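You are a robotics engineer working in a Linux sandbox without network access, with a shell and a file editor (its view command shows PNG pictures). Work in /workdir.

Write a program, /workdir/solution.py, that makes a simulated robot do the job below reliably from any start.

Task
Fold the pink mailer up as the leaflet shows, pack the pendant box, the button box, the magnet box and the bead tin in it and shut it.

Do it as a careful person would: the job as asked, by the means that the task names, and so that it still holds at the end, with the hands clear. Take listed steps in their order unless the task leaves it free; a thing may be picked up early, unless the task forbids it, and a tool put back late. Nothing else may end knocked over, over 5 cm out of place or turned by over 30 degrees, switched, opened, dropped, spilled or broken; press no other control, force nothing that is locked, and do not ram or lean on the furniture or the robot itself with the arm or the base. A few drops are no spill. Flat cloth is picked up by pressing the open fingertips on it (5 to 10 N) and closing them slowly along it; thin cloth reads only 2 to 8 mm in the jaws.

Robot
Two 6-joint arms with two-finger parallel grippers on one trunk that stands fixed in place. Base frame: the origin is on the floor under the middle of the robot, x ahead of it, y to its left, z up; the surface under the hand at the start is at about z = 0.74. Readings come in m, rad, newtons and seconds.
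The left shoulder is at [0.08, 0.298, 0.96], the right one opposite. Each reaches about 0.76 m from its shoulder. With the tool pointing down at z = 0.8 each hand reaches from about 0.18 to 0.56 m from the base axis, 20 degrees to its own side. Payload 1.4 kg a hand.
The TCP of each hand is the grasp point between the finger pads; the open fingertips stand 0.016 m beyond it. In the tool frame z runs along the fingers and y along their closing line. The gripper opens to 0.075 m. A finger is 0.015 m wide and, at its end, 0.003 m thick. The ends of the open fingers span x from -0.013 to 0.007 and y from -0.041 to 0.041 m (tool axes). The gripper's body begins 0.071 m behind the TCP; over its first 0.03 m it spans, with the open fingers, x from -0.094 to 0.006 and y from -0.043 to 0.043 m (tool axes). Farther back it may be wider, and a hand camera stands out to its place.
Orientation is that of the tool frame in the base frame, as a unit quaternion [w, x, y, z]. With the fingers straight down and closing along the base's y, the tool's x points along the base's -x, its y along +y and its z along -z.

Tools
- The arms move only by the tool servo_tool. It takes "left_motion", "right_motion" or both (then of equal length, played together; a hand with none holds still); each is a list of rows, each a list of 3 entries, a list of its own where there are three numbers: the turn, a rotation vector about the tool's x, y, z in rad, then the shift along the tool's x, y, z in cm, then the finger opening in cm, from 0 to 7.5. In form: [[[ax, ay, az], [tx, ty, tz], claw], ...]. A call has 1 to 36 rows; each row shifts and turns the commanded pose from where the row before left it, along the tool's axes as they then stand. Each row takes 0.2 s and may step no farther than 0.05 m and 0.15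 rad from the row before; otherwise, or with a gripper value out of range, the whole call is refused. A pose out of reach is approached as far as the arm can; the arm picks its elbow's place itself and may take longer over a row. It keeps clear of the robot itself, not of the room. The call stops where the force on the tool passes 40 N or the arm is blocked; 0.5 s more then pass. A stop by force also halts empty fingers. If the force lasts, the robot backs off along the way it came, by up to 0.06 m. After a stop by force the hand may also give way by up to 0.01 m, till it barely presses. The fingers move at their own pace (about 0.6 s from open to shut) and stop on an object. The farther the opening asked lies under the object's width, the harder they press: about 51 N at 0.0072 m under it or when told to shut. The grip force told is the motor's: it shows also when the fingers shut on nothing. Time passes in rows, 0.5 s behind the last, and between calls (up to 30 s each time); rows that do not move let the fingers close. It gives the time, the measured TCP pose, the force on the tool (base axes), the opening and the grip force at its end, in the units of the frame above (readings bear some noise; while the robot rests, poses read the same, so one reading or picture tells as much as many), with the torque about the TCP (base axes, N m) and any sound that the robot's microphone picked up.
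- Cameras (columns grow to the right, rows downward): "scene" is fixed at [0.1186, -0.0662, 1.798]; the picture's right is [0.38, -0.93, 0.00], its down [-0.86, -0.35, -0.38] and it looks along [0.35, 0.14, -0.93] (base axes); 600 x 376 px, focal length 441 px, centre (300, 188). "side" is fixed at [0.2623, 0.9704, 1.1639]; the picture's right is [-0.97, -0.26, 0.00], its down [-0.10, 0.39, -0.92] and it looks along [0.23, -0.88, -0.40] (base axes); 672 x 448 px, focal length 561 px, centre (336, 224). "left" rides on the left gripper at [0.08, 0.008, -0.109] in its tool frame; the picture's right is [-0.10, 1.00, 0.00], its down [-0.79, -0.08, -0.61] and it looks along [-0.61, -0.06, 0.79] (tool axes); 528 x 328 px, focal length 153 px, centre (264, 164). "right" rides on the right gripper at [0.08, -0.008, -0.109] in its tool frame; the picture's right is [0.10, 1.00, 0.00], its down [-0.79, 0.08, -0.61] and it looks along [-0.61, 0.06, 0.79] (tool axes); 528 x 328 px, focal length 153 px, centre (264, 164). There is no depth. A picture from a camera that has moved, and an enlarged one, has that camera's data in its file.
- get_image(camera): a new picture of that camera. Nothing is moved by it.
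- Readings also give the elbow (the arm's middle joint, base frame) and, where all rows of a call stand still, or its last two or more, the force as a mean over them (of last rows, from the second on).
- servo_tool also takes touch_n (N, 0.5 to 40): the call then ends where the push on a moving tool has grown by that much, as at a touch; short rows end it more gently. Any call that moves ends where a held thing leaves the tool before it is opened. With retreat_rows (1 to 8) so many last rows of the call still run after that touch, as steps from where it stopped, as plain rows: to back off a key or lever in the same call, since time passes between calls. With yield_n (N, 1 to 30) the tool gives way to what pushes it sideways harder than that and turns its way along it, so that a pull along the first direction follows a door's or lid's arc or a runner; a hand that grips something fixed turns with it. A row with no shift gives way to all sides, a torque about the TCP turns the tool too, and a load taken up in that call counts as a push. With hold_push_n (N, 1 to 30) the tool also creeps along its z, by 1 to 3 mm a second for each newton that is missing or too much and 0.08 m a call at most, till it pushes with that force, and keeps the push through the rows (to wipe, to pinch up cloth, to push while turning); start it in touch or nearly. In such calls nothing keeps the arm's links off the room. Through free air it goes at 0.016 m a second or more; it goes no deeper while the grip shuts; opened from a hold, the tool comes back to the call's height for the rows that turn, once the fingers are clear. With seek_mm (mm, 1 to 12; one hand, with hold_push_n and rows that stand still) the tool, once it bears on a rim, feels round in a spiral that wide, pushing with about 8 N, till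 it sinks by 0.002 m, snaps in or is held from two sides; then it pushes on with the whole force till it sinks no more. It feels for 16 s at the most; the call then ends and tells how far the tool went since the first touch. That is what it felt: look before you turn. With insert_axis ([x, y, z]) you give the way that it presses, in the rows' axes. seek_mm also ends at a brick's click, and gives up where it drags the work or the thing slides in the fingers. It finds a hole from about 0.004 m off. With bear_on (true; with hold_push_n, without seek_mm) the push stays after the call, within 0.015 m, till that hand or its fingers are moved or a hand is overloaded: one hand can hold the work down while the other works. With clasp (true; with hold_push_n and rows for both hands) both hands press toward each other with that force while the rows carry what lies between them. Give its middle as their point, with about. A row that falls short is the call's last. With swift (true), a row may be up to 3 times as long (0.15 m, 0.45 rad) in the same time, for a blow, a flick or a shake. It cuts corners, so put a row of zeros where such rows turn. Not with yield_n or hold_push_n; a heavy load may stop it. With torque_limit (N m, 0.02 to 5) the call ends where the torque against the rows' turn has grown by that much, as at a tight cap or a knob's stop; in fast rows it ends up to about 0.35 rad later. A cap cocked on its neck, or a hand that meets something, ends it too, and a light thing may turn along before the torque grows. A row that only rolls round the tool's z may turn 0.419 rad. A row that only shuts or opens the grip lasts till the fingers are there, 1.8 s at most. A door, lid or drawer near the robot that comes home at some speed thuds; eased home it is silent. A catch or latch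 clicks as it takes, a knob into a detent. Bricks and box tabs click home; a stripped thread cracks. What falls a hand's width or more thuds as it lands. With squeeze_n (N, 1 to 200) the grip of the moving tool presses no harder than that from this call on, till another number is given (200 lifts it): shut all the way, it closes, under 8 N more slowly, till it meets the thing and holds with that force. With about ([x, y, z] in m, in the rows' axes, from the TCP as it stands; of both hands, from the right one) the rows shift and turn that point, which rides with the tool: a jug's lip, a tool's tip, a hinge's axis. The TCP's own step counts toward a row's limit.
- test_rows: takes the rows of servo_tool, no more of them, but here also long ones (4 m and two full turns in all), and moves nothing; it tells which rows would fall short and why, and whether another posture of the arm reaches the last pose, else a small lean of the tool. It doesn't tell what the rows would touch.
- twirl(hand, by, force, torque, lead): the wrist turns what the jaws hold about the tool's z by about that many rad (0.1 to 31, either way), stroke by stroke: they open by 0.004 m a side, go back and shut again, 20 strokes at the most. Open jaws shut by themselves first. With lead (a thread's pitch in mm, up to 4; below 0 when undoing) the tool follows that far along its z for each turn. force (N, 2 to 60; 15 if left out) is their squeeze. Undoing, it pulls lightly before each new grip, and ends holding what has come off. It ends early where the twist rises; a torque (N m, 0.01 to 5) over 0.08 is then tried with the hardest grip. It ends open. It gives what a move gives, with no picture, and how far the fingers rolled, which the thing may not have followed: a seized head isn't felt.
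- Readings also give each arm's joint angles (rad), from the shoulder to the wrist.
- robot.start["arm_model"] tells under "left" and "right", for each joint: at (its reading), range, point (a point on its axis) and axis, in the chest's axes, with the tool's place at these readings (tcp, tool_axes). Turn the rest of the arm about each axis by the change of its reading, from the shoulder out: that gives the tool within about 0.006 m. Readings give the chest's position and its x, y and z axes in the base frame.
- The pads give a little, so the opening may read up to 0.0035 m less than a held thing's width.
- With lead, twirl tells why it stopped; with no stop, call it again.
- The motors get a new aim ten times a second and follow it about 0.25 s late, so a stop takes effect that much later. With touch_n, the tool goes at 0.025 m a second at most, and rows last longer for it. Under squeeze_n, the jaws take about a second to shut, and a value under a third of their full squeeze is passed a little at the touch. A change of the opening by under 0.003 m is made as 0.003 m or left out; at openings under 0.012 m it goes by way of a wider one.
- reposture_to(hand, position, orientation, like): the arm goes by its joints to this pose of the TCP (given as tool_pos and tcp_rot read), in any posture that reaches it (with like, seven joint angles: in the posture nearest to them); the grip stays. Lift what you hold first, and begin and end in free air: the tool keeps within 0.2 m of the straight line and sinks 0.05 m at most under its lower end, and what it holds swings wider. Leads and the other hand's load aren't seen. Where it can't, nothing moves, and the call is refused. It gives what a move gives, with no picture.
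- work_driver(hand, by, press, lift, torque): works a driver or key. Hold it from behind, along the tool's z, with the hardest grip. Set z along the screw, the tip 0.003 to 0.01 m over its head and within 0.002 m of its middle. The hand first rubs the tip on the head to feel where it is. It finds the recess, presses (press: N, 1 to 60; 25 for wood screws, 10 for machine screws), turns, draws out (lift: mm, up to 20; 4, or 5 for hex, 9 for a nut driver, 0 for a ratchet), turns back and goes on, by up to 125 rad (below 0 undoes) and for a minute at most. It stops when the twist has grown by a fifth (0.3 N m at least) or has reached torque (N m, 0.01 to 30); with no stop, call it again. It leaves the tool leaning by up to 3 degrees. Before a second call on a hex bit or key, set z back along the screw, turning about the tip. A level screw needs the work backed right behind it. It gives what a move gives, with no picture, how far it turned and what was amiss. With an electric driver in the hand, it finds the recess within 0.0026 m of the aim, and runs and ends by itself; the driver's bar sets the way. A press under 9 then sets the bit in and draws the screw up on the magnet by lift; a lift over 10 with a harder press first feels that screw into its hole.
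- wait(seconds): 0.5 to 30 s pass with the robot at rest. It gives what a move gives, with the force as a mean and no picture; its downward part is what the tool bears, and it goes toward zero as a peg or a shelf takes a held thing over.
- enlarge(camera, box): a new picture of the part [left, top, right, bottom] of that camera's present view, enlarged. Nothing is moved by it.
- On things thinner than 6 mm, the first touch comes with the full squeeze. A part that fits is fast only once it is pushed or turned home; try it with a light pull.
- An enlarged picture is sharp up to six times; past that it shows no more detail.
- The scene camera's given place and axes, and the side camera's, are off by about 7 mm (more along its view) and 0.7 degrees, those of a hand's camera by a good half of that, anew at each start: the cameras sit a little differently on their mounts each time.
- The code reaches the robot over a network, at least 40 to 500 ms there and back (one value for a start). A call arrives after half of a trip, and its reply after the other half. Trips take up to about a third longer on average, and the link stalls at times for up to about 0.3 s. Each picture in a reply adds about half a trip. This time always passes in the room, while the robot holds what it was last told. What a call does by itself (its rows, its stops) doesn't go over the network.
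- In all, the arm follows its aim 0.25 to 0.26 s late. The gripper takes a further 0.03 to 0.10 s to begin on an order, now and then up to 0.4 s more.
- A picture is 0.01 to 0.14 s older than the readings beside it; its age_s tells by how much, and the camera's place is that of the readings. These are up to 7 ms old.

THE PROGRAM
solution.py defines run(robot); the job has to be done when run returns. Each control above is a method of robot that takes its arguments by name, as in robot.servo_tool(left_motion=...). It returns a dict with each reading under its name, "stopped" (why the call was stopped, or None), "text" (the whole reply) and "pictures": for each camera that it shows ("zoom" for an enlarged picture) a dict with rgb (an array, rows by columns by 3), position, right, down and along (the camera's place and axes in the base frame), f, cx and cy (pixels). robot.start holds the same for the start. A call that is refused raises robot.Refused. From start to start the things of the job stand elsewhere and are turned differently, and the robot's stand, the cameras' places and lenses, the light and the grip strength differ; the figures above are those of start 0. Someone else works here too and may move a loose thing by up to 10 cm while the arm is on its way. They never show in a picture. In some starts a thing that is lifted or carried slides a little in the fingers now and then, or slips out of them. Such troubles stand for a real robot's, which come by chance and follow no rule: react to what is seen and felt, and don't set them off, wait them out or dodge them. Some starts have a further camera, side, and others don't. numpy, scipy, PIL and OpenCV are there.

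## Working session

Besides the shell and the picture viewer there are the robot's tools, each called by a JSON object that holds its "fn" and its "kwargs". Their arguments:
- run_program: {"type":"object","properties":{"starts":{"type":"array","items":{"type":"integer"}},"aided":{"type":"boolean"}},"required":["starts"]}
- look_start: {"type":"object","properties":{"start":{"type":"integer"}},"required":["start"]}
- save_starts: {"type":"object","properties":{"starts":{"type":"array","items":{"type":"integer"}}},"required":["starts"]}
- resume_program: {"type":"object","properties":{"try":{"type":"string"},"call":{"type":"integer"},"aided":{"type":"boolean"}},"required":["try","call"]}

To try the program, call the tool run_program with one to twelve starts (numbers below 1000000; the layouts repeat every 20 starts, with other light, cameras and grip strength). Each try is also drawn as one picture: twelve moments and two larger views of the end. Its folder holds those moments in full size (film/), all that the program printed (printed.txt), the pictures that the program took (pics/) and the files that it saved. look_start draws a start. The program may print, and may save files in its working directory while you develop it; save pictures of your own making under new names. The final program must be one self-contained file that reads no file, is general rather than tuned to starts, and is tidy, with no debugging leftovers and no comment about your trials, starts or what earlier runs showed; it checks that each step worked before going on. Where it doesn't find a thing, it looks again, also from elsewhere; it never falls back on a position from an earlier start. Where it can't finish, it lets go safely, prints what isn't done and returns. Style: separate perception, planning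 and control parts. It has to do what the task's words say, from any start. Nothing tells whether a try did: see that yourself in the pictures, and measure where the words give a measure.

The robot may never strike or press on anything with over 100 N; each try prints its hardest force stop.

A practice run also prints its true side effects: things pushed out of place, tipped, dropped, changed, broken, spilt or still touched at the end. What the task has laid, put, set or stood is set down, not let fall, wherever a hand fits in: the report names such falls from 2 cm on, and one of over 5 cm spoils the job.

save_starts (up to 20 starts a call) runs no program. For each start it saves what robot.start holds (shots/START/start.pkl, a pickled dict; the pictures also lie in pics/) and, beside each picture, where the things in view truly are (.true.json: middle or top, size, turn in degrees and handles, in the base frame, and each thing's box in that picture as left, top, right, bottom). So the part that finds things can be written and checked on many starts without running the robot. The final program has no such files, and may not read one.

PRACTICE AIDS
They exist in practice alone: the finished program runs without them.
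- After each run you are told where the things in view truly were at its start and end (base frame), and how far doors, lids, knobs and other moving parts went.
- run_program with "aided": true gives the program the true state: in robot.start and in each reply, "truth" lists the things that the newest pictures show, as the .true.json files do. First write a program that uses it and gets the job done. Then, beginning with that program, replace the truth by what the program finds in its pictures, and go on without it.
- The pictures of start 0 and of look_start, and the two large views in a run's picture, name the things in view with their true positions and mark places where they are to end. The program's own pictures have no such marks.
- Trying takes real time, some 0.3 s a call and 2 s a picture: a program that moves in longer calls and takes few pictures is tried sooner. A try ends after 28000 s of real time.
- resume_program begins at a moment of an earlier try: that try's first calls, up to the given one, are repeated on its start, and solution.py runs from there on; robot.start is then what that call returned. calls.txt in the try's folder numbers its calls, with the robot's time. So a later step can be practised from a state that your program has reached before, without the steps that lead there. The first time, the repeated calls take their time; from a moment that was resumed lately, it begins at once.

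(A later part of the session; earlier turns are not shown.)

{"fn": "run_program", "kwargs": {"starts": [17,13,18,19,22,23,41,44], "aided": true}}

```text
start 17: the program ran to its end; ended at 919 s after 629 calls; force stops 0; side effects: none; picture: runs/071_start17/film.png
truly, at the start (base frame, m): pink mailer middle [0.389, -0.004, 0.741], turned -101.0 degrees; pendant box middle [0.34, 0.407, 0.748], turned 157.0 degrees; pink mailer inside top [0.393, -0.004, 0.743], turned -101.0 degrees; button box middle [0.312, 0.204, 0.748], turned -66.0 degrees; magnet box middle [0.411, -0.385, 0.748], turned -68.0 degrees; bead tin middle [0.518, -0.25, 0.748], turned 23.0 degrees; pink mailer left front ear middle [0.322, 0.114, 0.741], turned to -0.0 degrees (shut 90.0, open 0.0); pink mailer front wall middle [0.301, 0.013, 0.741], turned to -0.0 degrees (shut 90.0, open 0.0); pink mailer left outer wall middle [0.412, 0.116, 0.741], turned to -0.0 degrees (shut 90.0, open 0.0); pink mailer right front ear middle [0.283, -0.088, 0.741], turned to -0.0 degrees (shut 90.0, open 0.0); pink mailer right outer wall middle [0.367, -0.124, 0.741], turned to -0.0 degrees (shut 90.0, open 0.0); pink mailer right wall top middle [0.359, -0.165, 0.741], turned to 0.0 degrees (shut 90.0, open 0.0); pink mailer left wall top middle [0.42, 0.157, 0.741], turned to 0.0 degrees (shut 90.0, open 0.0); pink mailer right inner wall middle [0.351, -0.205, 0.741], turned to 0.0 degrees (shut 90.0, open 0.0); pink mailer left inner wall middle [0.428, 0.197, 0.741], turned to 0.0 degrees (shut 90.0, open 0.0); pink mailer right back ear middle [0.457, -0.121, 0.741], turned to 0.0 degrees (shut 90.0, open 0.0)
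truly, at the end (base frame, m): pink mailer middle [0.406, -0.003, 0.741], turned -90.0 degrees; pendant box middle [0.405, 0.0, 0.751], turned 180.0 degrees; pink mailer inside top [0.41, -0.003, 0.743], turned -90.0 degrees; button box middle [0.403, -0.003, 0.766], turned 1.0 degrees; magnet box middle [0.401, -0.006, 0.782], turned -90.0 degrees; bead tin middle [0.399, -0.005, 0.797], turned 20.0 degrees; pink mailer right wall top middle [0.406, -0.083, 0.819], turned to 89.1 degrees (shut 90.0, open 0.0); pink mailer left wall top middle [0.406, 0.078, 0.819], turned to 87.3 degrees (shut 90.0, open 0.0); pink mailer right front ear middle [0.377, -0.083, 0.779], turned to 89.5 degrees (shut 90.0, open 0.0); pink mailer left front ear middle [0.377, 0.078, 0.779], turned to 89.5 degrees (shut 90.0, open 0.0); pink mailer right outer wall middle [0.406, -0.086, 0.78], turned to 89.7 degrees (shut 90.0, open 0.0); pink mailer left outer wall middle [0.406, 0.081, 0.78], turned to 89.7 degrees (shut 90.0, open 0.0); pink mailer right inner wall middle [0.406, -0.079, 0.781], turned to 90.3 degrees (shut 90.0, open 0.0); pink mailer left inner wall middle [0.406, 0.074, 0.781], turned to 92.1 degrees (shut 90.0, open 0.0); pink mailer right lid wing middle [0.409, -0.073, 0.788], turned to 93.1 degrees (shut 90.0, open 0.0); pink mailer left lid wing middle [0.408, 0.067, 0.788], turned to 94.5 degrees (shut 90.0, open 0.0)
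truly, parts that move: pink mailer left front ear turns from 90 (shut) to 0 (open) degrees: -0 at the start, -46.1 to 153.1 on the way, 89.5 at the end; pink mailer front wall turns from 90 (shut) to 0 (open) degrees: -0 at the start, -0 to 153.2 on the way, 89.3 at the end; pink mailer left outer wall turns from 90 (shut) to 0 (open) degrees: -0 at the start, -1.5 to 90.3 on the way, 89.7 at the end; pink mailer right front ear turns from 90 (shut) to 0 (open) degrees: -0 at the start, -46 to 169.6 on the way, 89.5 at the end; pink mailer right outer wall turns from 90 (shut) to 0 (open) degrees: -0 at the start, -0.6 to 90.4 on the way, 89.7 at the end; pink mailer right wall top turns from 90 (shut) to 0 (open) degrees: 0 at the start, 0 to 90.9 on the way, 89.1 at the end; pink mailer left wall top turns from 90 (shut) to 0 (open) degrees: 0 at the start, -0.7 to 90.3 on the way, 87.3 at the end; pink mailer right inner wall turns from 90 (shut) to 0 (open) degrees: 0 at the start, 0 to 136.2 on the way, 90.3 at the end

start 13: the program ran to its end; ended at 815 s after 549 calls; force stops 0; side effects: none; picture: runs/071_start13/film.png
truly, at the start (base frame, m): pink mailer middle [0.336, 0.067, 0.741], turned -98.0 degrees; pendant box middle [0.504, 0.339, 0.748], turned 22.0 degrees; pink mailer inside top [0.34, 0.066, 0.743], turned -98.0 degrees; button box middle [0.289, 0.355, 0.748], turned 61.0 degrees; magnet box middle [0.396, -0.234, 0.748], turned -17.0 degrees; bead tin middle [0.308, -0.262, 0.748], turned -115.0 degrees; pink mailer right wall top middle [0.314, -0.096, 0.741], turned to 0.0 degrees (shut 90.0, open 0.0); pink mailer left wall top middle [0.358, 0.229, 0.741], turned to 0.0 degrees (shut 90.0, open 0.0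); pink mailer right inner wall middle [0.308, -0.136, 0.741], turned to 0.0 degrees (shut 90.0, open 0.0); pink mailer left inner wall middle [0.363, 0.27, 0.741], turned to 0.0 degrees (shut 90.0, open 0.0); pink mailer right outer wall middle [0.319, -0.054, 0.741], turned to -0.0 degrees (shut 90.0, open 0.0); pink mailer left outer wall middle [0.352, 0.188, 0.741], turned to -0.0 degrees (shut 90.0, open 0.0); pink mailer right back ear middle [0.41, -0.047, 0.741], turned to 0.0 degrees (shut 90.0, open 0.0); pink mailer left front ear middle [0.262, 0.181, 0.741], turned to -0.0 degrees (shut 90.0, open 0.0); pink mailer right front ear middle [0.234, -0.023, 0.741], turned to -0.0 degrees (shut 90.0, open 0.0); pink mailer left back ear middle [0.437, 0.157, 0.741], turned to 0.0 degrees (shut 90.0, open 0.0)
truly, at the end (base frame, m): pink mailer middle [0.415, 0.004, 0.741], turned -89.0 degrees; pendant box middle [0.411, 0.006, 0.751], turned 1.0 degrees; pink mailer inside top [0.419, 0.004, 0.743], turned -89.0 degrees; button box middle [0.415, 0.007, 0.766], turned 0.0 degrees; magnet box middle [0.414, 0.002, 0.782], turned 1.0 degrees; bead tin middle [0.409, 0.002, 0.797], turned -123.0 degrees; pink mailer left wall top middle [0.414, 0.084, 0.819], turned to 87.4 degrees (shut 90.0, open 0.0); pink mailer right wall top middle [0.415, -0.076, 0.819], turned to 89.0 degrees (shut 90.0, open 0.0); pink mailer left front ear middle [0.385, 0.084, 0.779], turned to 89.5 degrees (shut 90.0, open 0.0); pink mailer left outer wall middle [0.414, 0.088, 0.78], turned to 89.7 degrees (shut 90.0, open 0.0); pink mailer right front ear middle [0.386, -0.076, 0.779], turned to 89.5 degrees (shut 90.0, open 0.0); pink mailer right outer wall middle [0.415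, -0.079, 0.78], turned to 89.7 degrees (shut 90.0, open 0.0); pink mailer left inner wall middle [0.414, 0.081, 0.781], turned to 92.0 degrees (shut 90.0, open 0.0); pink mailer left lid wing middle [0.417, 0.074, 0.788], turned to 95.2 degrees (shut 90.0, open 0.0); pink mailer right inner wall middle [0.415, -0.072, 0.781], turned to 90.5 degrees (shut 90.0, open 0.0); pink mailer right lid wing middle [0.418, -0.066, 0.788], turned to 93.6 degrees (shut 90.0, open 0.0)
truly, parts that move: pink mailer right wall top turns from 90 (shut) to 0 (open) degrees: 0 at the start, -0.4 to 90.9 on the way, 89 at the end; pink mailer left wall top turns from 90 (shut) to 0 (open) degrees: 0 at the start, 0 to 90.3 on the way, 87.4 at the end; pink mailer right inner wall turns from 90 (shut) to 0 (open) degrees: 0 at the start, 0 to 137 on the way, 90.5 at the end; pink mailer left inner wall turns from 90 (shut) to 0 (open) degrees: 0 at the start, 0 to 138.3 on the way, 92 at the end; pink mailer right outer wall turns from 90 (shut) to 0 (open) degrees: -0 at the start, -0.6 to 90.4 on the way, 89.7 at the end; pink mailer left outer wall turns from 90 (shut) to 0 (open) degrees: -0 at the start, -0.3 to 90.3 on the way, 89.7 at the end; pink mailer right back ear turns from 90 (shut) to 0 (open) degrees: 0 at the start, -56.4 to 159.8 on the way, 89.5 at the end; pink mailer left front ear turns from 90 (shut) to 0 (open) degrees: -0 at the start, -46.4 to 158.8 on the way, 89.5 at the end

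start 18: the program ran to its end; ended at 960 s after 581 calls; force stops 0; side effects: none; picture: runs/071_start18/film.png
truly, at the start (base frame, m): pink mailer middle [0.432, 0.127, 0.741], turned -76.0 degrees; pendant box middle [0.351, 0.499, 0.748], turned 153.0 degrees; pink mailer inside top [0.435, 0.128, 0.743], turned -76.0 degrees; button box middle [0.63, 0.367, 0.748], turned 38.0 degrees; magnet box middle [0.322, -0.225, 0.748], turned 149.0 degrees; bead tin middle [0.361, -0.076, 0.748], turned 33.0 degrees; pink mailer right front ear middle [0.371, 0.006, 0.741], turned to -0.0 degrees (shut 90.0, open 0.0); pink mailer front wall middle [0.345, 0.105, 0.741], turned to -0.0 degrees (shut 90.0, open 0.0); pink mailer left front ear middle [0.32, 0.205, 0.741], turned to -0.0 degrees (shut 90.0, open 0.0); pink mailer right outer wall middle [0.462, 0.009, 0.741], turned to -0.0 degrees (shut 90.0, open 0.0); pink mailer right wall top middle [0.472, -0.031, 0.741], turned to 0.0 degrees (shut 90.0, open 0.0); pink mailer left inner wall middle [0.381, 0.326, 0.741], turned to 0.0 degrees (shut 90.0, open 0.0); pink mailer left wall top middle [0.391, 0.286, 0.741], turned to 0.0 degrees (shut 90.0, open 0.0); pink mailer left outer wall middle [0.401, 0.246, 0.741], turned to -0.0 degrees (shut 90.0, open 0.0); pink mailer right inner wall middle [0.482, -0.071, 0.741], turned to 0.0 degrees (shut 90.0, open 0.0); pink mailer left back ear middle [0.492, 0.249, 0.741], turned to 0.0 degrees (shut 90.0, open 0.0)
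truly, at the end (base frame, m): pink mailer middle [0.392, 0.005, 0.741], turned -90.0 degrees; pendant box middle [0.386, 0.007, 0.751], turned 180.0 degrees; pink mailer inside top [0.396, 0.005, 0.743], turned -90.0 degrees; button box middle [0.39, 0.008, 0.766], turned -1.0 degrees; magnet box middle [0.388, 0.003, 0.782], turned 88.0 degrees; bead tin middle [0.383, 0.004, 0.797], turned -3.0 degrees; pink mailer right wall top middle [0.391, -0.075, 0.818], turned to 91.9 degrees (shut 90.0, open 0.0); pink mailer left wall top middle [0.392, 0.085, 0.819], turned to 87.2 degrees (shut 90.0, open 0.0); pink mailer right front ear middle [0.362, -0.075, 0.779], turned to 89.5 degrees (shut 90.0, open 0.0); pink mailer right outer wall middle [0.391, -0.078, 0.78], turned to 89.7 degrees (shut 90.0, open 0.0); pink mailer left front ear middle [0.363, 0.085, 0.779], turned to 89.5 degrees (shut 90.0, open 0.0); pink mailer left outer wall middle [0.392, 0.089, 0.78], turned to 89.7 degrees (shut 90.0, open 0.0); pink mailer right inner wall middle [0.391, -0.071, 0.781], turned to 87.5 degrees (shut 90.0, open 0.0); pink mailer right lid wing middle [0.394, -0.064, 0.788], turned to 94.6 degrees (shut 90.0, open 0.0); pink mailer left inner wall middle [0.392, 0.082, 0.781], turned to 92.3 degrees (shut 90.0, open 0.0); pink mailer left lid wing middle [0.395, 0.074, 0.788], turned to 95.8 degrees (shut 90.0, open 0.0)
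truly, parts that move: pink mailer right front ear turns from 90 (shut) to 0 (open) degrees: -0 at the start, -42.5 to 164.8 on the way, 89.5 at the end; pink mailer front wall turns from 90 (shut) to 0 (open) degrees: -0 at the start, -0 to 152.3 on the way, 89.3 at the end; pink mailer left front ear turns from 90 (shut) to 0 (open) degrees: -0 at the start, -42.6 to 160 on the way, 89.5 at the end; pink mailer right outer wall turns from 90 (shut) to 0 (open) degrees: -0 at the start, -0.6 to 90.4 on the way, 89.7 at the end; pink mailer right wall top turns from 90 (shut) to 0 (open) degrees: 0 at the start, 0 to 93.9 on the way, 91.9 at the end; pink mailer left inner wall turns from 90 (shut) to 0 (open) degrees: 0 at the start, 0 to 136.1 on the way, 92.3 at the end; pink mailer left wall top turns from 90 (shut) to 0 (open) degrees: 0 at the start, -0.3 to 90.7 on the way, 87.2 at the end; pink mailer left outer wall turns from 90 (shut) to 0 (open) degrees: -0 at the start, -0.1 to 90.4 on the way, 89.7 at the end

start 19: the program ran to its end; ended at 1042 s after 508 calls; force stops 1, the hardest at 47 N; side effects: none; picture: runs/071_start19/film.png
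truly, at the start (base frame, m): pink mailer middle [0.479, 0.053, 0.741], turned 123.0 degrees; pendant box middle [0.289, 0.254, 0.748], turned 78.0 degrees; pink mailer inside top [0.476, 0.051, 0.743], turned 123.0 degrees; button box middle [0.438, 0.367, 0.748], turned 40.0 degrees; magnet box middle [0.379, -0.226, 0.748], turned -54.0 degrees; bead tin middle [0.279, -0.307, 0.748], turned -95.0 degrees; pink mailer tuck flap middle [0.258, -0.09, 0.741], turned to -0.0 degrees (shut 90.0, open 0.0); pink mailer left lid wing middle [0.385, -0.128, 0.741], turned to 0.0 degrees (shut 90.0, open 0.0); pink mailer lid middle [0.329, -0.044, 0.741], turned to -0.0 degrees (shut 90.0, open 0.0); pink mailer left back ear middle [0.461, -0.081, 0.741], turned to 0.0 degrees (shut 90.0, open 0.0); pink mailer back wall middle [0.403, 0.004, 0.741], turned to -0.0 degrees (shut 90.0, open 0.0); pink mailer right lid wing middle [0.276, 0.041, 0.741], turned to 0.0 degrees (shut 90.0, open 0.0); pink mailer right back ear middle [0.349, 0.091, 0.741], turned to 0.0 degrees (shut 90.0, open 0.0); pink mailer right inner wall middle [0.368, 0.225, 0.741], turned to 0.0 degrees (shut 90.0, open 0.0); pink mailer right wall top middle [0.39, 0.19, 0.741], turned to 0.0 degrees (shut 90.0, open 0.0); pink mailer right outer wall middle [0.413, 0.155, 0.741], turned to -0.0 degrees (shut 90.0, open 0.0)
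truly, at the end (base frame, m): pink mailer middle [0.37, -0.264, 0.799], turned -89.0 degrees; pendant box middle [0.525, 0.422, 0.748], turned 104.0 degrees; pink mailer inside top [0.372, -0.264, 0.795], turned -89.0 degrees; button box middle [0.438, 0.367, 0.748], turned 40.0 degrees; magnet box middle [0.447, -0.389, 0.748], turned -80.0 degrees; bead tin middle [0.34, -0.405, 0.748], turned -114.0 degrees; pink mailer right wall top middle [0.435, -0.395, 0.816], turned to 37.5 degrees (shut 90.0, open 0.0); pink mailer right outer wall middle [0.402, -0.371, 0.81], turned to 49.9 degrees (shut 90.0, open 0.0); pink mailer right front ear middle [0.405, -0.341, 0.837], turned to 89.0 degrees (shut 90.0, open 0.0); pink mailer right inner wall middle [0.45, -0.359, 0.815], turned to 73.2 degrees (shut 90.0, open 0.0); pink mailer right back ear middle [0.414, -0.345, 0.778], turned to 88.9 degrees (shut 90.0, open 0.0); pink mailer right lid wing middle [0.504, -0.365, 0.758], turned to 0.9 degrees (shut 90.0, open 0.0); pink mailer front wall middle [0.403, -0.259, 0.854], turned to 90.6 degrees (shut 90.0, open 0.0); pink mailer back wall middle [0.415, -0.267, 0.749], turned to 84.7 degrees (shut 90.0, open 0.0); pink mailer lid middle [0.503, -0.265, 0.75], turned to -0.5 degrees (shut 90.0, open 0.0); pink mailer left front ear middle [0.402, -0.18, 0.825], turned to 87.8 degrees (shut 90.0, open 0.0)
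truly, parts that move: pink mailer tuck flap turns from 90 (shut) to 0 (open) degrees: -0 at the start, -0 to 0.6 on the way, 0.5 at the end; pink mailer left lid wing turns from 90 (shut) to 0 (open) degrees: 0 at the start, 0 to 2.3 on the way, 2.3 at the end; pink mailer lid turns from 90 (shut) to 0 (open) degrees: -0 at the start, -1.3 to 2.2 on the way, -0.5 at the end; pink mailer left back ear turns from 90 (shut) to 0 (open) degrees: 0 at the start, -56.6 to 159 on the way, 87.4 at the end; pink mailer back wall turns from 90 (shut) to 0 (open) degrees: -0 at the start, -0.5 to 155.9 on the way, 84.7 at the end; pink mailer right lid wing turns from 90 (shut) to 0 (open) degrees: 0 at the start, -1.1 to 0.9 on the way, 0.9 at the end; pink mailer right back ear turns from 90 (shut) to 0 (open) degrees: 0 at the start, -56.6 to 160.5 on the way, 88.9 at the end; pink mailer right inner wall turns from 90 (shut) to 0 (open) degrees: 0 at the start, -0.1 to 138 on the way, 73.2 at the end
Drawing back: the tab of the right wall did not click home

start 22: the program ran to its end; ended at 944 s after 635 calls; force stops 0; side effects: none; picture: runs/071_start22/film.png
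truly, at the start (base frame, m): pink mailer middle [0.497, -0.066, 0.741], turned -36.0 degrees; pendant box middle [0.348, 0.298, 0.748], turned 89.0 degrees; pink mailer inside top [0.499, -0.063, 0.743], turned -36.0 degrees; button box middle [0.456, 0.28, 0.748], turned -98.0 degrees; magnet box middle [0.321, -0.323, 0.748], turned 168.0 degrees; bead tin middle [0.549, -0.307, 0.748], turned -94.0 degrees; pink mailer left inner wall middle [0.331, 0.054, 0.741], turned to 0.0 degrees (shut 90.0, open 0.0); pink mailer left wall top middle [0.364, 0.03, 0.741], turned to 0.0 degrees (shut 90.0, open 0.0); pink mailer left outer wall middle [0.398, 0.006, 0.741], turned to -0.0 degrees (shut 90.0, open 0.0); pink mailer left back ear middle [0.466, 0.066, 0.741], turned to 0.0 degrees (shut 90.0, open 0.0); pink mailer left front ear middle [0.362, -0.077, 0.741], turned to -0.0 degrees (shut 90.0, open 0.0); pink mailer front wall middle [0.444, -0.139, 0.741], turned to -0.0 degrees (shut 90.0, open 0.0); pink mailer left lid wing middle [0.52, 0.136, 0.741], turned to 0.0 degrees (shut 90.0, open 0.0); pink mailer back wall middle [0.55, 0.007, 0.741], turned to -0.0 degrees (shut 90.0, open 0.0); pink mailer right front ear middle [0.528, -0.198, 0.741], turned to -0.0 degrees (shut 90.0, open 0.0); pink mailer lid middle [0.602, 0.079, 0.741], turned to -0.0 degrees (shut 90.0, open 0.0)
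truly, at the end (base frame, m): pink mailer middle [0.404, -0.004, 0.741], turned -90.0 degrees; pendant box middle [0.4, -0.003, 0.751], turned 90.0 degrees; pink mailer inside top [0.408, -0.004, 0.743], turned -90.0 degrees; button box middle [0.404, -0.003, 0.766], turned -90.0 degrees; magnet box middle [0.404, -0.009, 0.782], turned -180.0 degrees; bead tin middle [0.402, -0.007, 0.797], turned -93.0 degrees; pink mailer right wall top middle [0.403, -0.084, 0.819], turned to 88.7 degrees (shut 90.0, open 0.0); pink mailer left wall top middle [0.404, 0.076, 0.818], turned to 90.5 degrees (shut 90.0, open 0.0); pink mailer right front ear middle [0.374, -0.084, 0.779], turned to 89.5 degrees (shut 90.0, open 0.0); pink mailer right outer wall middle [0.403, -0.088, 0.78], turned to 89.7 degrees (shut 90.0, open 0.0); pink mailer left front ear middle [0.375, 0.076, 0.779], turned to 89.7 degrees (shut 90.0, open 0.0); pink mailer left outer wall middle [0.404, 0.079, 0.78], turned to 89.7 degrees (shut 90.0, open 0.0); pink mailer right inner wall middle [0.403, -0.081, 0.781], turned to 90.8 degrees (shut 90.0, open 0.0); pink mailer right lid wing middle [0.406, -0.074, 0.788], turned to 94.5 degrees (shut 90.0, open 0.0); pink mailer left inner wall middle [0.404, 0.072, 0.781], turned to 89.0 degrees (shut 90.0, open 0.0); pink mailer left lid wing middle [0.407, 0.065, 0.788], turned to 95.1 degrees (shut 90.0, open 0.0)
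truly, parts that move: pink mailer left inner wall turns from 90 (shut) to 0 (open) degrees: 0 at the start, -0.1 to 138.8 on the way, 89 at the end; pink mailer left wall top turns from 90 (shut) to 0 (open) degrees: 0 at the start, -1 to 93.1 on the way, 90.5 at the end; pink mailer left outer wall turns from 90 (shut) to 0 (open) degrees: -0 at the start, -0.1 to 90.4 on the way, 89.7 at the end; pink mailer left back ear turns from 90 (shut) to 0 (open) degrees: 0 at the start, -52.9 to 158.9 on the way, 89.5 at the end; pink mailer left front ear turns from 90 (shut) to 0 (open) degrees: -0 at the start, -43.8 to 157.6 on the way, 89.7 at the end; pink mailer front wall turns from 90 (shut) to 0 (open) degrees: -0 at the start, -0.1 to 152.6 on the way, 89.3 at the end; pink mailer left lid wing turns from 90 (shut) to 0 (open) degrees: 0 at the start, 0 to 164.9 on the way, 95.1 at the end; pink mailer back wall turns from 90 (shut) to 0 (open) degrees: -0 at the start, -1.6 to 154.9 on the way, 89.4 at the end

start 23: the program ran to its end; ended at 914 s after 542 calls; force stops 0; side effects: none; picture: runs/071_start23/film.png
truly, at the start (base frame, m): pink mailer middle [0.353, -0.019, 0.741], turned -69.0 degrees; pendant box middle [0.447, 0.404, 0.748], turned -177.0 degrees; pink mailer inside top [0.356, -0.017, 0.743], turned -69.0 degrees; button box middle [0.418, 0.262, 0.748], turned -9.0 degrees; magnet box middle [0.533, -0.173, 0.748], turned -53.0 degrees; bead tin middle [0.32, -0.257, 0.748], turned -112.0 degrees; pink mailer left wall top middle [0.295, 0.135, 0.741], turned to 0.0 degrees (shut 90.0, open 0.0); pink mailer left inner wall middle [0.28, 0.173, 0.741], turned to 0.0 degrees (shut 90.0, open 0.0);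 pink mailer left back ear middle [0.399, 0.109, 0.741], turned to 0.0 degrees (shut 90.0, open 0.0); pink mailer left outer wall middle [0.31, 0.096, 0.741], turned to -0.0 degrees (shut 90.0, open 0.0); pink mailer right front ear middle [0.306, -0.146, 0.741], turned to -0.0 degrees (shut 90.0, open 0.0); pink mailer left lid wing middle [0.483, 0.138, 0.741], turned to 0.0 degrees (shut 90.0, open 0.0); pink mailer front wall middle [0.269, -0.05, 0.741], turned to -0.0 degrees (shut 90.0, open 0.0); pink mailer right outer wall middle [0.395, -0.133, 0.741], turned to -0.0 degrees (shut 90.0, open 0.0); pink mailer right wall top middle [0.41, -0.172, 0.741], turned to 0.0 degrees (shut 90.0, open 0.0); pink mailer left front ear middle [0.234, 0.047, 0.741], turned to -0.0 degrees (shut 90.0, open 0.0)
truly, at the end (base frame, m): pink mailer middle [0.398, 0.003, 0.741], turned -90.0 degrees; pendant box middle [0.392, 0.005, 0.751], turned 180.0 degrees; pink mailer inside top [0.402, 0.003, 0.743], turned -90.0 degrees; button box middle [0.395, 0.005, 0.766], turned -1.0 degrees; magnet box middle [0.396, 0.001, 0.782], turned -89.0 degrees; bead tin middle [0.395, 0.002, 0.797], turned -121.0 degrees; pink mailer left wall top middle [0.398, 0.083, 0.819], turned to 88.3 degrees (shut 90.0, open 0.0); pink mailer right wall top middle [0.398, -0.077, 0.819], turned to 89.7 degrees (shut 90.0, open 0.0); pink mailer left front ear middle [0.369, 0.083, 0.779], turned to 89.8 degrees (shut 90.0, open 0.0); pink mailer left outer wall middle [0.398, 0.087, 0.78], turned to 89.7 degrees (shut 90.0, open 0.0); pink mailer right front ear middle [0.369, -0.077, 0.779], turned to 89.5 degrees (shut 90.0, open 0.0); pink mailer right outer wall middle [0.398, -0.08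, 0.78], turned to 89.7 degrees (shut 90.0, open 0.0); pink mailer left inner wall middle [0.398, 0.079, 0.781], turned to 91.2 degrees (shut 90.0, open 0.0); pink mailer right inner wall middle [0.398, -0.073, 0.781], turned to 89.8 degrees (shut 90.0, open 0.0); pink mailer left lid wing middle [0.401, 0.073, 0.788], turned to 94.8 degrees (shut 90.0, open 0.0); pink mailer right lid wing middle [0.401, -0.067, 0.788], turned to 94.5 degrees (shut 90.0, open 0.0)
truly, parts that move: pink mailer left wall top turns from 90 (shut) to 0 (open) degrees: 0 at the start, -0.8 to 91.2 on the way, 88.3 at the end; pink mailer left inner wall turns from 90 (shut) to 0 (open) degrees: 0 at the start, 0 to 136.5 on the way, 91.2 at the end; pink mailer left back ear turns from 90 (shut) to 0 (open) degrees: 0 at the start, -54.3 to 157.4 on the way, 89.9 at the end; pink mailer left outer wall turns from 90 (shut) to 0 (open) degrees: -0 at the start, -0.1 to 90.4 on the way, 89.7 at the end; pink mailer right front ear turns from 90 (shut) to 0 (open) degrees: -0 at the start, -43 to 165 on the way, 89.5 at the end; pink mailer left lid wing turns from 90 (shut) to 0 (open) degrees: 0 at the start, 0 to 163.5 on the way, 94.8 at the end; pink mailer front wall turns from 90 (shut) to 0 (open) degrees: -0 at the start, -0 to 152.4 on the way, 89.3 at the end; pink mailer right outer wall turns from 90 (shut) to 0 (open) degrees: -0 at the start, -0.5 to 90.4 on the way, 89.7 at the end

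start 41: the program ran to its end; ended at 859 s after 553 calls; force stops 0; side effects: none; picture: runs/071_start41/film.png
truly, at the start (base frame, m): pink mailer middle [0.315, 0.096, 0.741], turned -98.0 degrees; pendant box middle [0.278, 0.519, 0.748], turned 160.0 degrees; pink mailer inside top [0.319, 0.096, 0.743], turned -98.0 degrees; button box middle [0.452, 0.287, 0.748], turned -60.0 degrees; magnet box middle [0.39, -0.192, 0.748], turned -57.0 degrees; bead tin middle [0.259, -0.237, 0.748], turned 36.0 degrees; pink mailer right wall top middle [0.293, -0.066, 0.741], turned to 0.0 degrees (shut 90.0, open 0.0); pink mailer right outer wall middle [0.298, -0.024, 0.741], turned to -0.0 degrees (shut 90.0, open 0.0); pink mailer left wall top middle [0.338, 0.259, 0.741], turned to 0.0 degrees (shut 90.0, open 0.0); pink mailer right inner wall middle [0.287, -0.106, 0.741], turned to 0.0 degrees (shut 90.0, open 0.0); pink mailer left outer wall middle [0.332, 0.217, 0.741], turned to -0.0 degrees (shut 90.0, open 0.0); pink mailer left inner wall middle [0.344, 0.299, 0.741], turned to 0.0 degrees (shut 90.0, open 0.0); pink mailer left front ear middle [0.242, 0.21, 0.741], turned to -0.0 degrees (shut 90.0, open 0.0); pink mailer right front ear middle [0.213, 0.007, 0.741], turned to -0.0 degrees (shut 90.0, open 0.0); pink mailer right back ear middle [0.389, -0.018, 0.741], turned to 0.0 degrees (shut 90.0, open 0.0); pink mailer left back ear middle [0.417, 0.186, 0.741], turned to 0.0 degrees (shut 90.0, open 0.0)
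truly, at the end (base frame, m): pink mailer middle [0.405, 0.008, 0.741], turned -90.0 degrees; pendant box middle [0.401, 0.012, 0.751], turned 180.0 degrees; pink mailer inside top [0.409, 0.008, 0.743], turned -90.0 degrees; button box middle [0.397, 0.013, 0.766], turned 0.0 degrees; magnet box middle [0.398, 0.012, 0.782], turned -90.0 degrees; bead tin middle [0.397, 0.013, 0.797], turned 21.0 degrees; pink mailer right wall top middle [0.405, -0.072, 0.819], turned to 81.2 degrees (shut 90.0, open 0.0); pink mailer left wall top middle [0.405, 0.088, 0.818], turned to 90.4 degrees (shut 90.0, open 0.0); pink mailer right front ear middle [0.376, -0.072, 0.779], turned to 89.5 degrees (shut 90.0, open 0.0); pink mailer right outer wall middle [0.405, -0.076, 0.78], turned to 89.7 degrees (shut 90.0, open 0.0); pink mailer left front ear middle [0.376, 0.088, 0.779], turned to 89.5 degrees (shut 90.0, open 0.0); pink mailer left outer wall middle [0.405, 0.091, 0.78], turned to 89.6 degrees (shut 90.0, open 0.0); pink mailer right inner wall middle [0.405, -0.069, 0.782], turned to 98.2 degrees (shut 90.0, open 0.0); pink mailer left inner wall middle [0.405, 0.084, 0.781], turned to 89.1 degrees (shut 90.0, open 0.0); pink mailer right lid wing middle [0.408, -0.062, 0.788], turned to 94.1 degrees (shut 90.0, open 0.0); pink mailer left lid wing middle [0.408, 0.077, 0.788], turned to 94.8 degrees (shut 90.0, open 0.0)
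truly, parts that move: pink mailer right wall top turns from 90 (shut) to 0 (open) degrees: 0 at the start, -0.7 to 82.3 on the way, 81.2 at the end; pink mailer right outer wall turns from 90 (shut) to 0 (open) degrees: -0 at the start, -0.5 to 90.4 on the way, 89.7 at the end; pink mailer left wall top turns from 90 (shut) to 0 (open) degrees: 0 at the start, -0.1 to 94 on the way, 90.4 at the end; pink mailer right inner wall turns from 90 (shut) to 0 (open) degrees: 0 at the start, 0 to 137 on the way, 98.2 at the end; pink mailer left outer wall turns from 90 (shut) to 0 (open) degrees: -0 at the start, -0.1 to 90.4 on the way, 89.6 at the end; pink mailer left inner wall turns from 90 (shut) to 0 (open) degrees: 0 at the start, 0 to 135.4 on the way, 89.1 at the end; pink mailer left front ear turns from 90 (shut) to 0 (open) degrees: -0 at the start, -44.1 to 156.9 on the way, 89.5 at the end; pink mailer right front ear turns from 90 (shut) to 0 (open) degrees: -0 at the start, -43.9 to 166.4 on the way, 89.5 at the end

start 44: the program ran to its end; ended at 900 s after 581 calls; force stops 0; side effects: none; picture: runs/071_start44/film.png
truly, at the start (base frame, m): pink mailer middle [0.469, 0.158, 0.741], turned 146.0 degrees; pendant box middle [0.276, 0.398, 0.748], turned -75.0 degrees; pink mailer inside top [0.467, 0.155, 0.743], turned 146.0 degrees; button box middle [0.514, 0.508, 0.748], turned 72.0 degrees; magnet box middle [0.318, -0.232, 0.748], turned 157.0 degrees; bead tin middle [0.479, -0.243, 0.748], turned -100.0 degrees; pink mailer right wall top middle [0.333, 0.25, 0.741], turned to 0.0 degrees (shut 90.0, open 0.0); pink mailer right inner wall middle [0.299, 0.272, 0.741], turned to 0.0 degrees (shut 90.0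, open 0.0); pink mailer right outer wall middle [0.368, 0.226, 0.741], turned to -0.0 degrees (shut 90.0, open 0.0); pink mailer tuck flap middle [0.322, -0.06, 0.741], turned to -0.0 degrees (shut 90.0, open 0.0); pink mailer right back ear middle [0.334, 0.142, 0.741], turned to 0.0 degrees (shut 90.0, open 0.0); pink mailer lid middle [0.369, 0.01, 0.741], turned to -0.0 degrees (shut 90.0, open 0.0); pink mailer right front ear middle [0.433, 0.289, 0.741], turned to -0.0 degrees (shut 90.0, open 0.0); pink mailer right lid wing middle [0.287, 0.067, 0.741], turned to 0.0 degrees (shut 90.0, open 0.0); pink mailer left lid wing middle [0.453, -0.045, 0.741], turned to 0.0 degrees (shut 90.0, open 0.0); pink mailer back wall middle [0.419, 0.083, 0.741], turned to -0.0 degrees (shut 90.0, open 0.0)
truly, at the end (base frame, m): pink mailer middle [0.42, 0.0, 0.741], turned -88.0 degrees; pendant box middle [0.418, -0.001, 0.751], turned -179.0 degrees; pink mailer inside top [0.424, 0.0, 0.743], turned -88.0 degrees; button box middle [0.42, 0.001, 0.766], turned 1.0 degrees; magnet box middle [0.418, -0.005, 0.782], turned -179.0 degrees; bead tin middle [0.417, -0.002, 0.797], turned -106.0 degrees; pink mailer right wall top middle [0.423, -0.08, 0.819], turned to 90.0 degrees (shut 90.0, open 0.0); pink mailer left wall top middle [0.418, 0.08, 0.818], turned to 91.5 degrees (shut 90.0, open 0.0); pink mailer right front ear middle [0.394, -0.081, 0.779], turned to 89.5 degrees (shut 90.0, open 0.0); pink mailer right outer wall middle [0.423, -0.084, 0.78], turned to 89.7 degrees (shut 90.0, open 0.0); pink mailer left front ear middle [0.389, 0.079, 0.779], turned to 89.8 degrees (shut 90.0, open 0.0); pink mailer left outer wall middle [0.418, 0.083, 0.78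], turned to 89.7 degrees (shut 90.0, open 0.0); pink mailer right inner wall middle [0.423, -0.077, 0.781], turned to 89.5 degrees (shut 90.0, open 0.0); pink mailer right lid wing middle [0.425, -0.07, 0.788], turned to 93.4 degrees (shut 90.0, open 0.0); pink mailer left inner wall middle [0.418, 0.076, 0.781], turned to 88.0 degrees (shut 90.0, open 0.0); pink mailer left lid wing middle [0.421, 0.069, 0.788], turned to 95.3 degrees (shut 90.0, open 0.0)
truly, parts that move: pink mailer right wall top turns from 90 (shut) to 0 (open) degrees: 0 at the start, -0.1 to 91.3 on the way, 90 at the end; pink mailer right inner wall turns from 90 (shut) to 0 (open) degrees: 0 at the start, 0 to 136.3 on the way, 89.5 at the end; pink mailer right outer wall turns from 90 (shut) to 0 (open) degrees: -0 at the start, -0.6 to 90.4 on the way, 89.7 at the end; pink mailer tuck flap turns from 90 (shut) to 0 (open) degrees: -0 at the start, -1.2 to 114.1 on the way, 88.2 at the end; pink mailer right back ear turns from 90 (shut) to 0 (open) degrees: 0 at the start, -52.7 to 157.8 on the way, 89.5 at the end; pink mailer lid turns from 90 (shut) to 0 (open) degrees: -0 at the start, -10.6 to 91.5 on the way, 91.5 at the end; pink mailer right front ear turns from 90 (shut) to 0 (open) degrees: -0 at the start, -47.7 to 163.3 on the way, 89.5 at the end; pink mailer right lid wing turns from 90 (shut) to 0 (open) degrees: 0 at the start, -1.3 to 161.9 on the way, 93.4 at the end
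```

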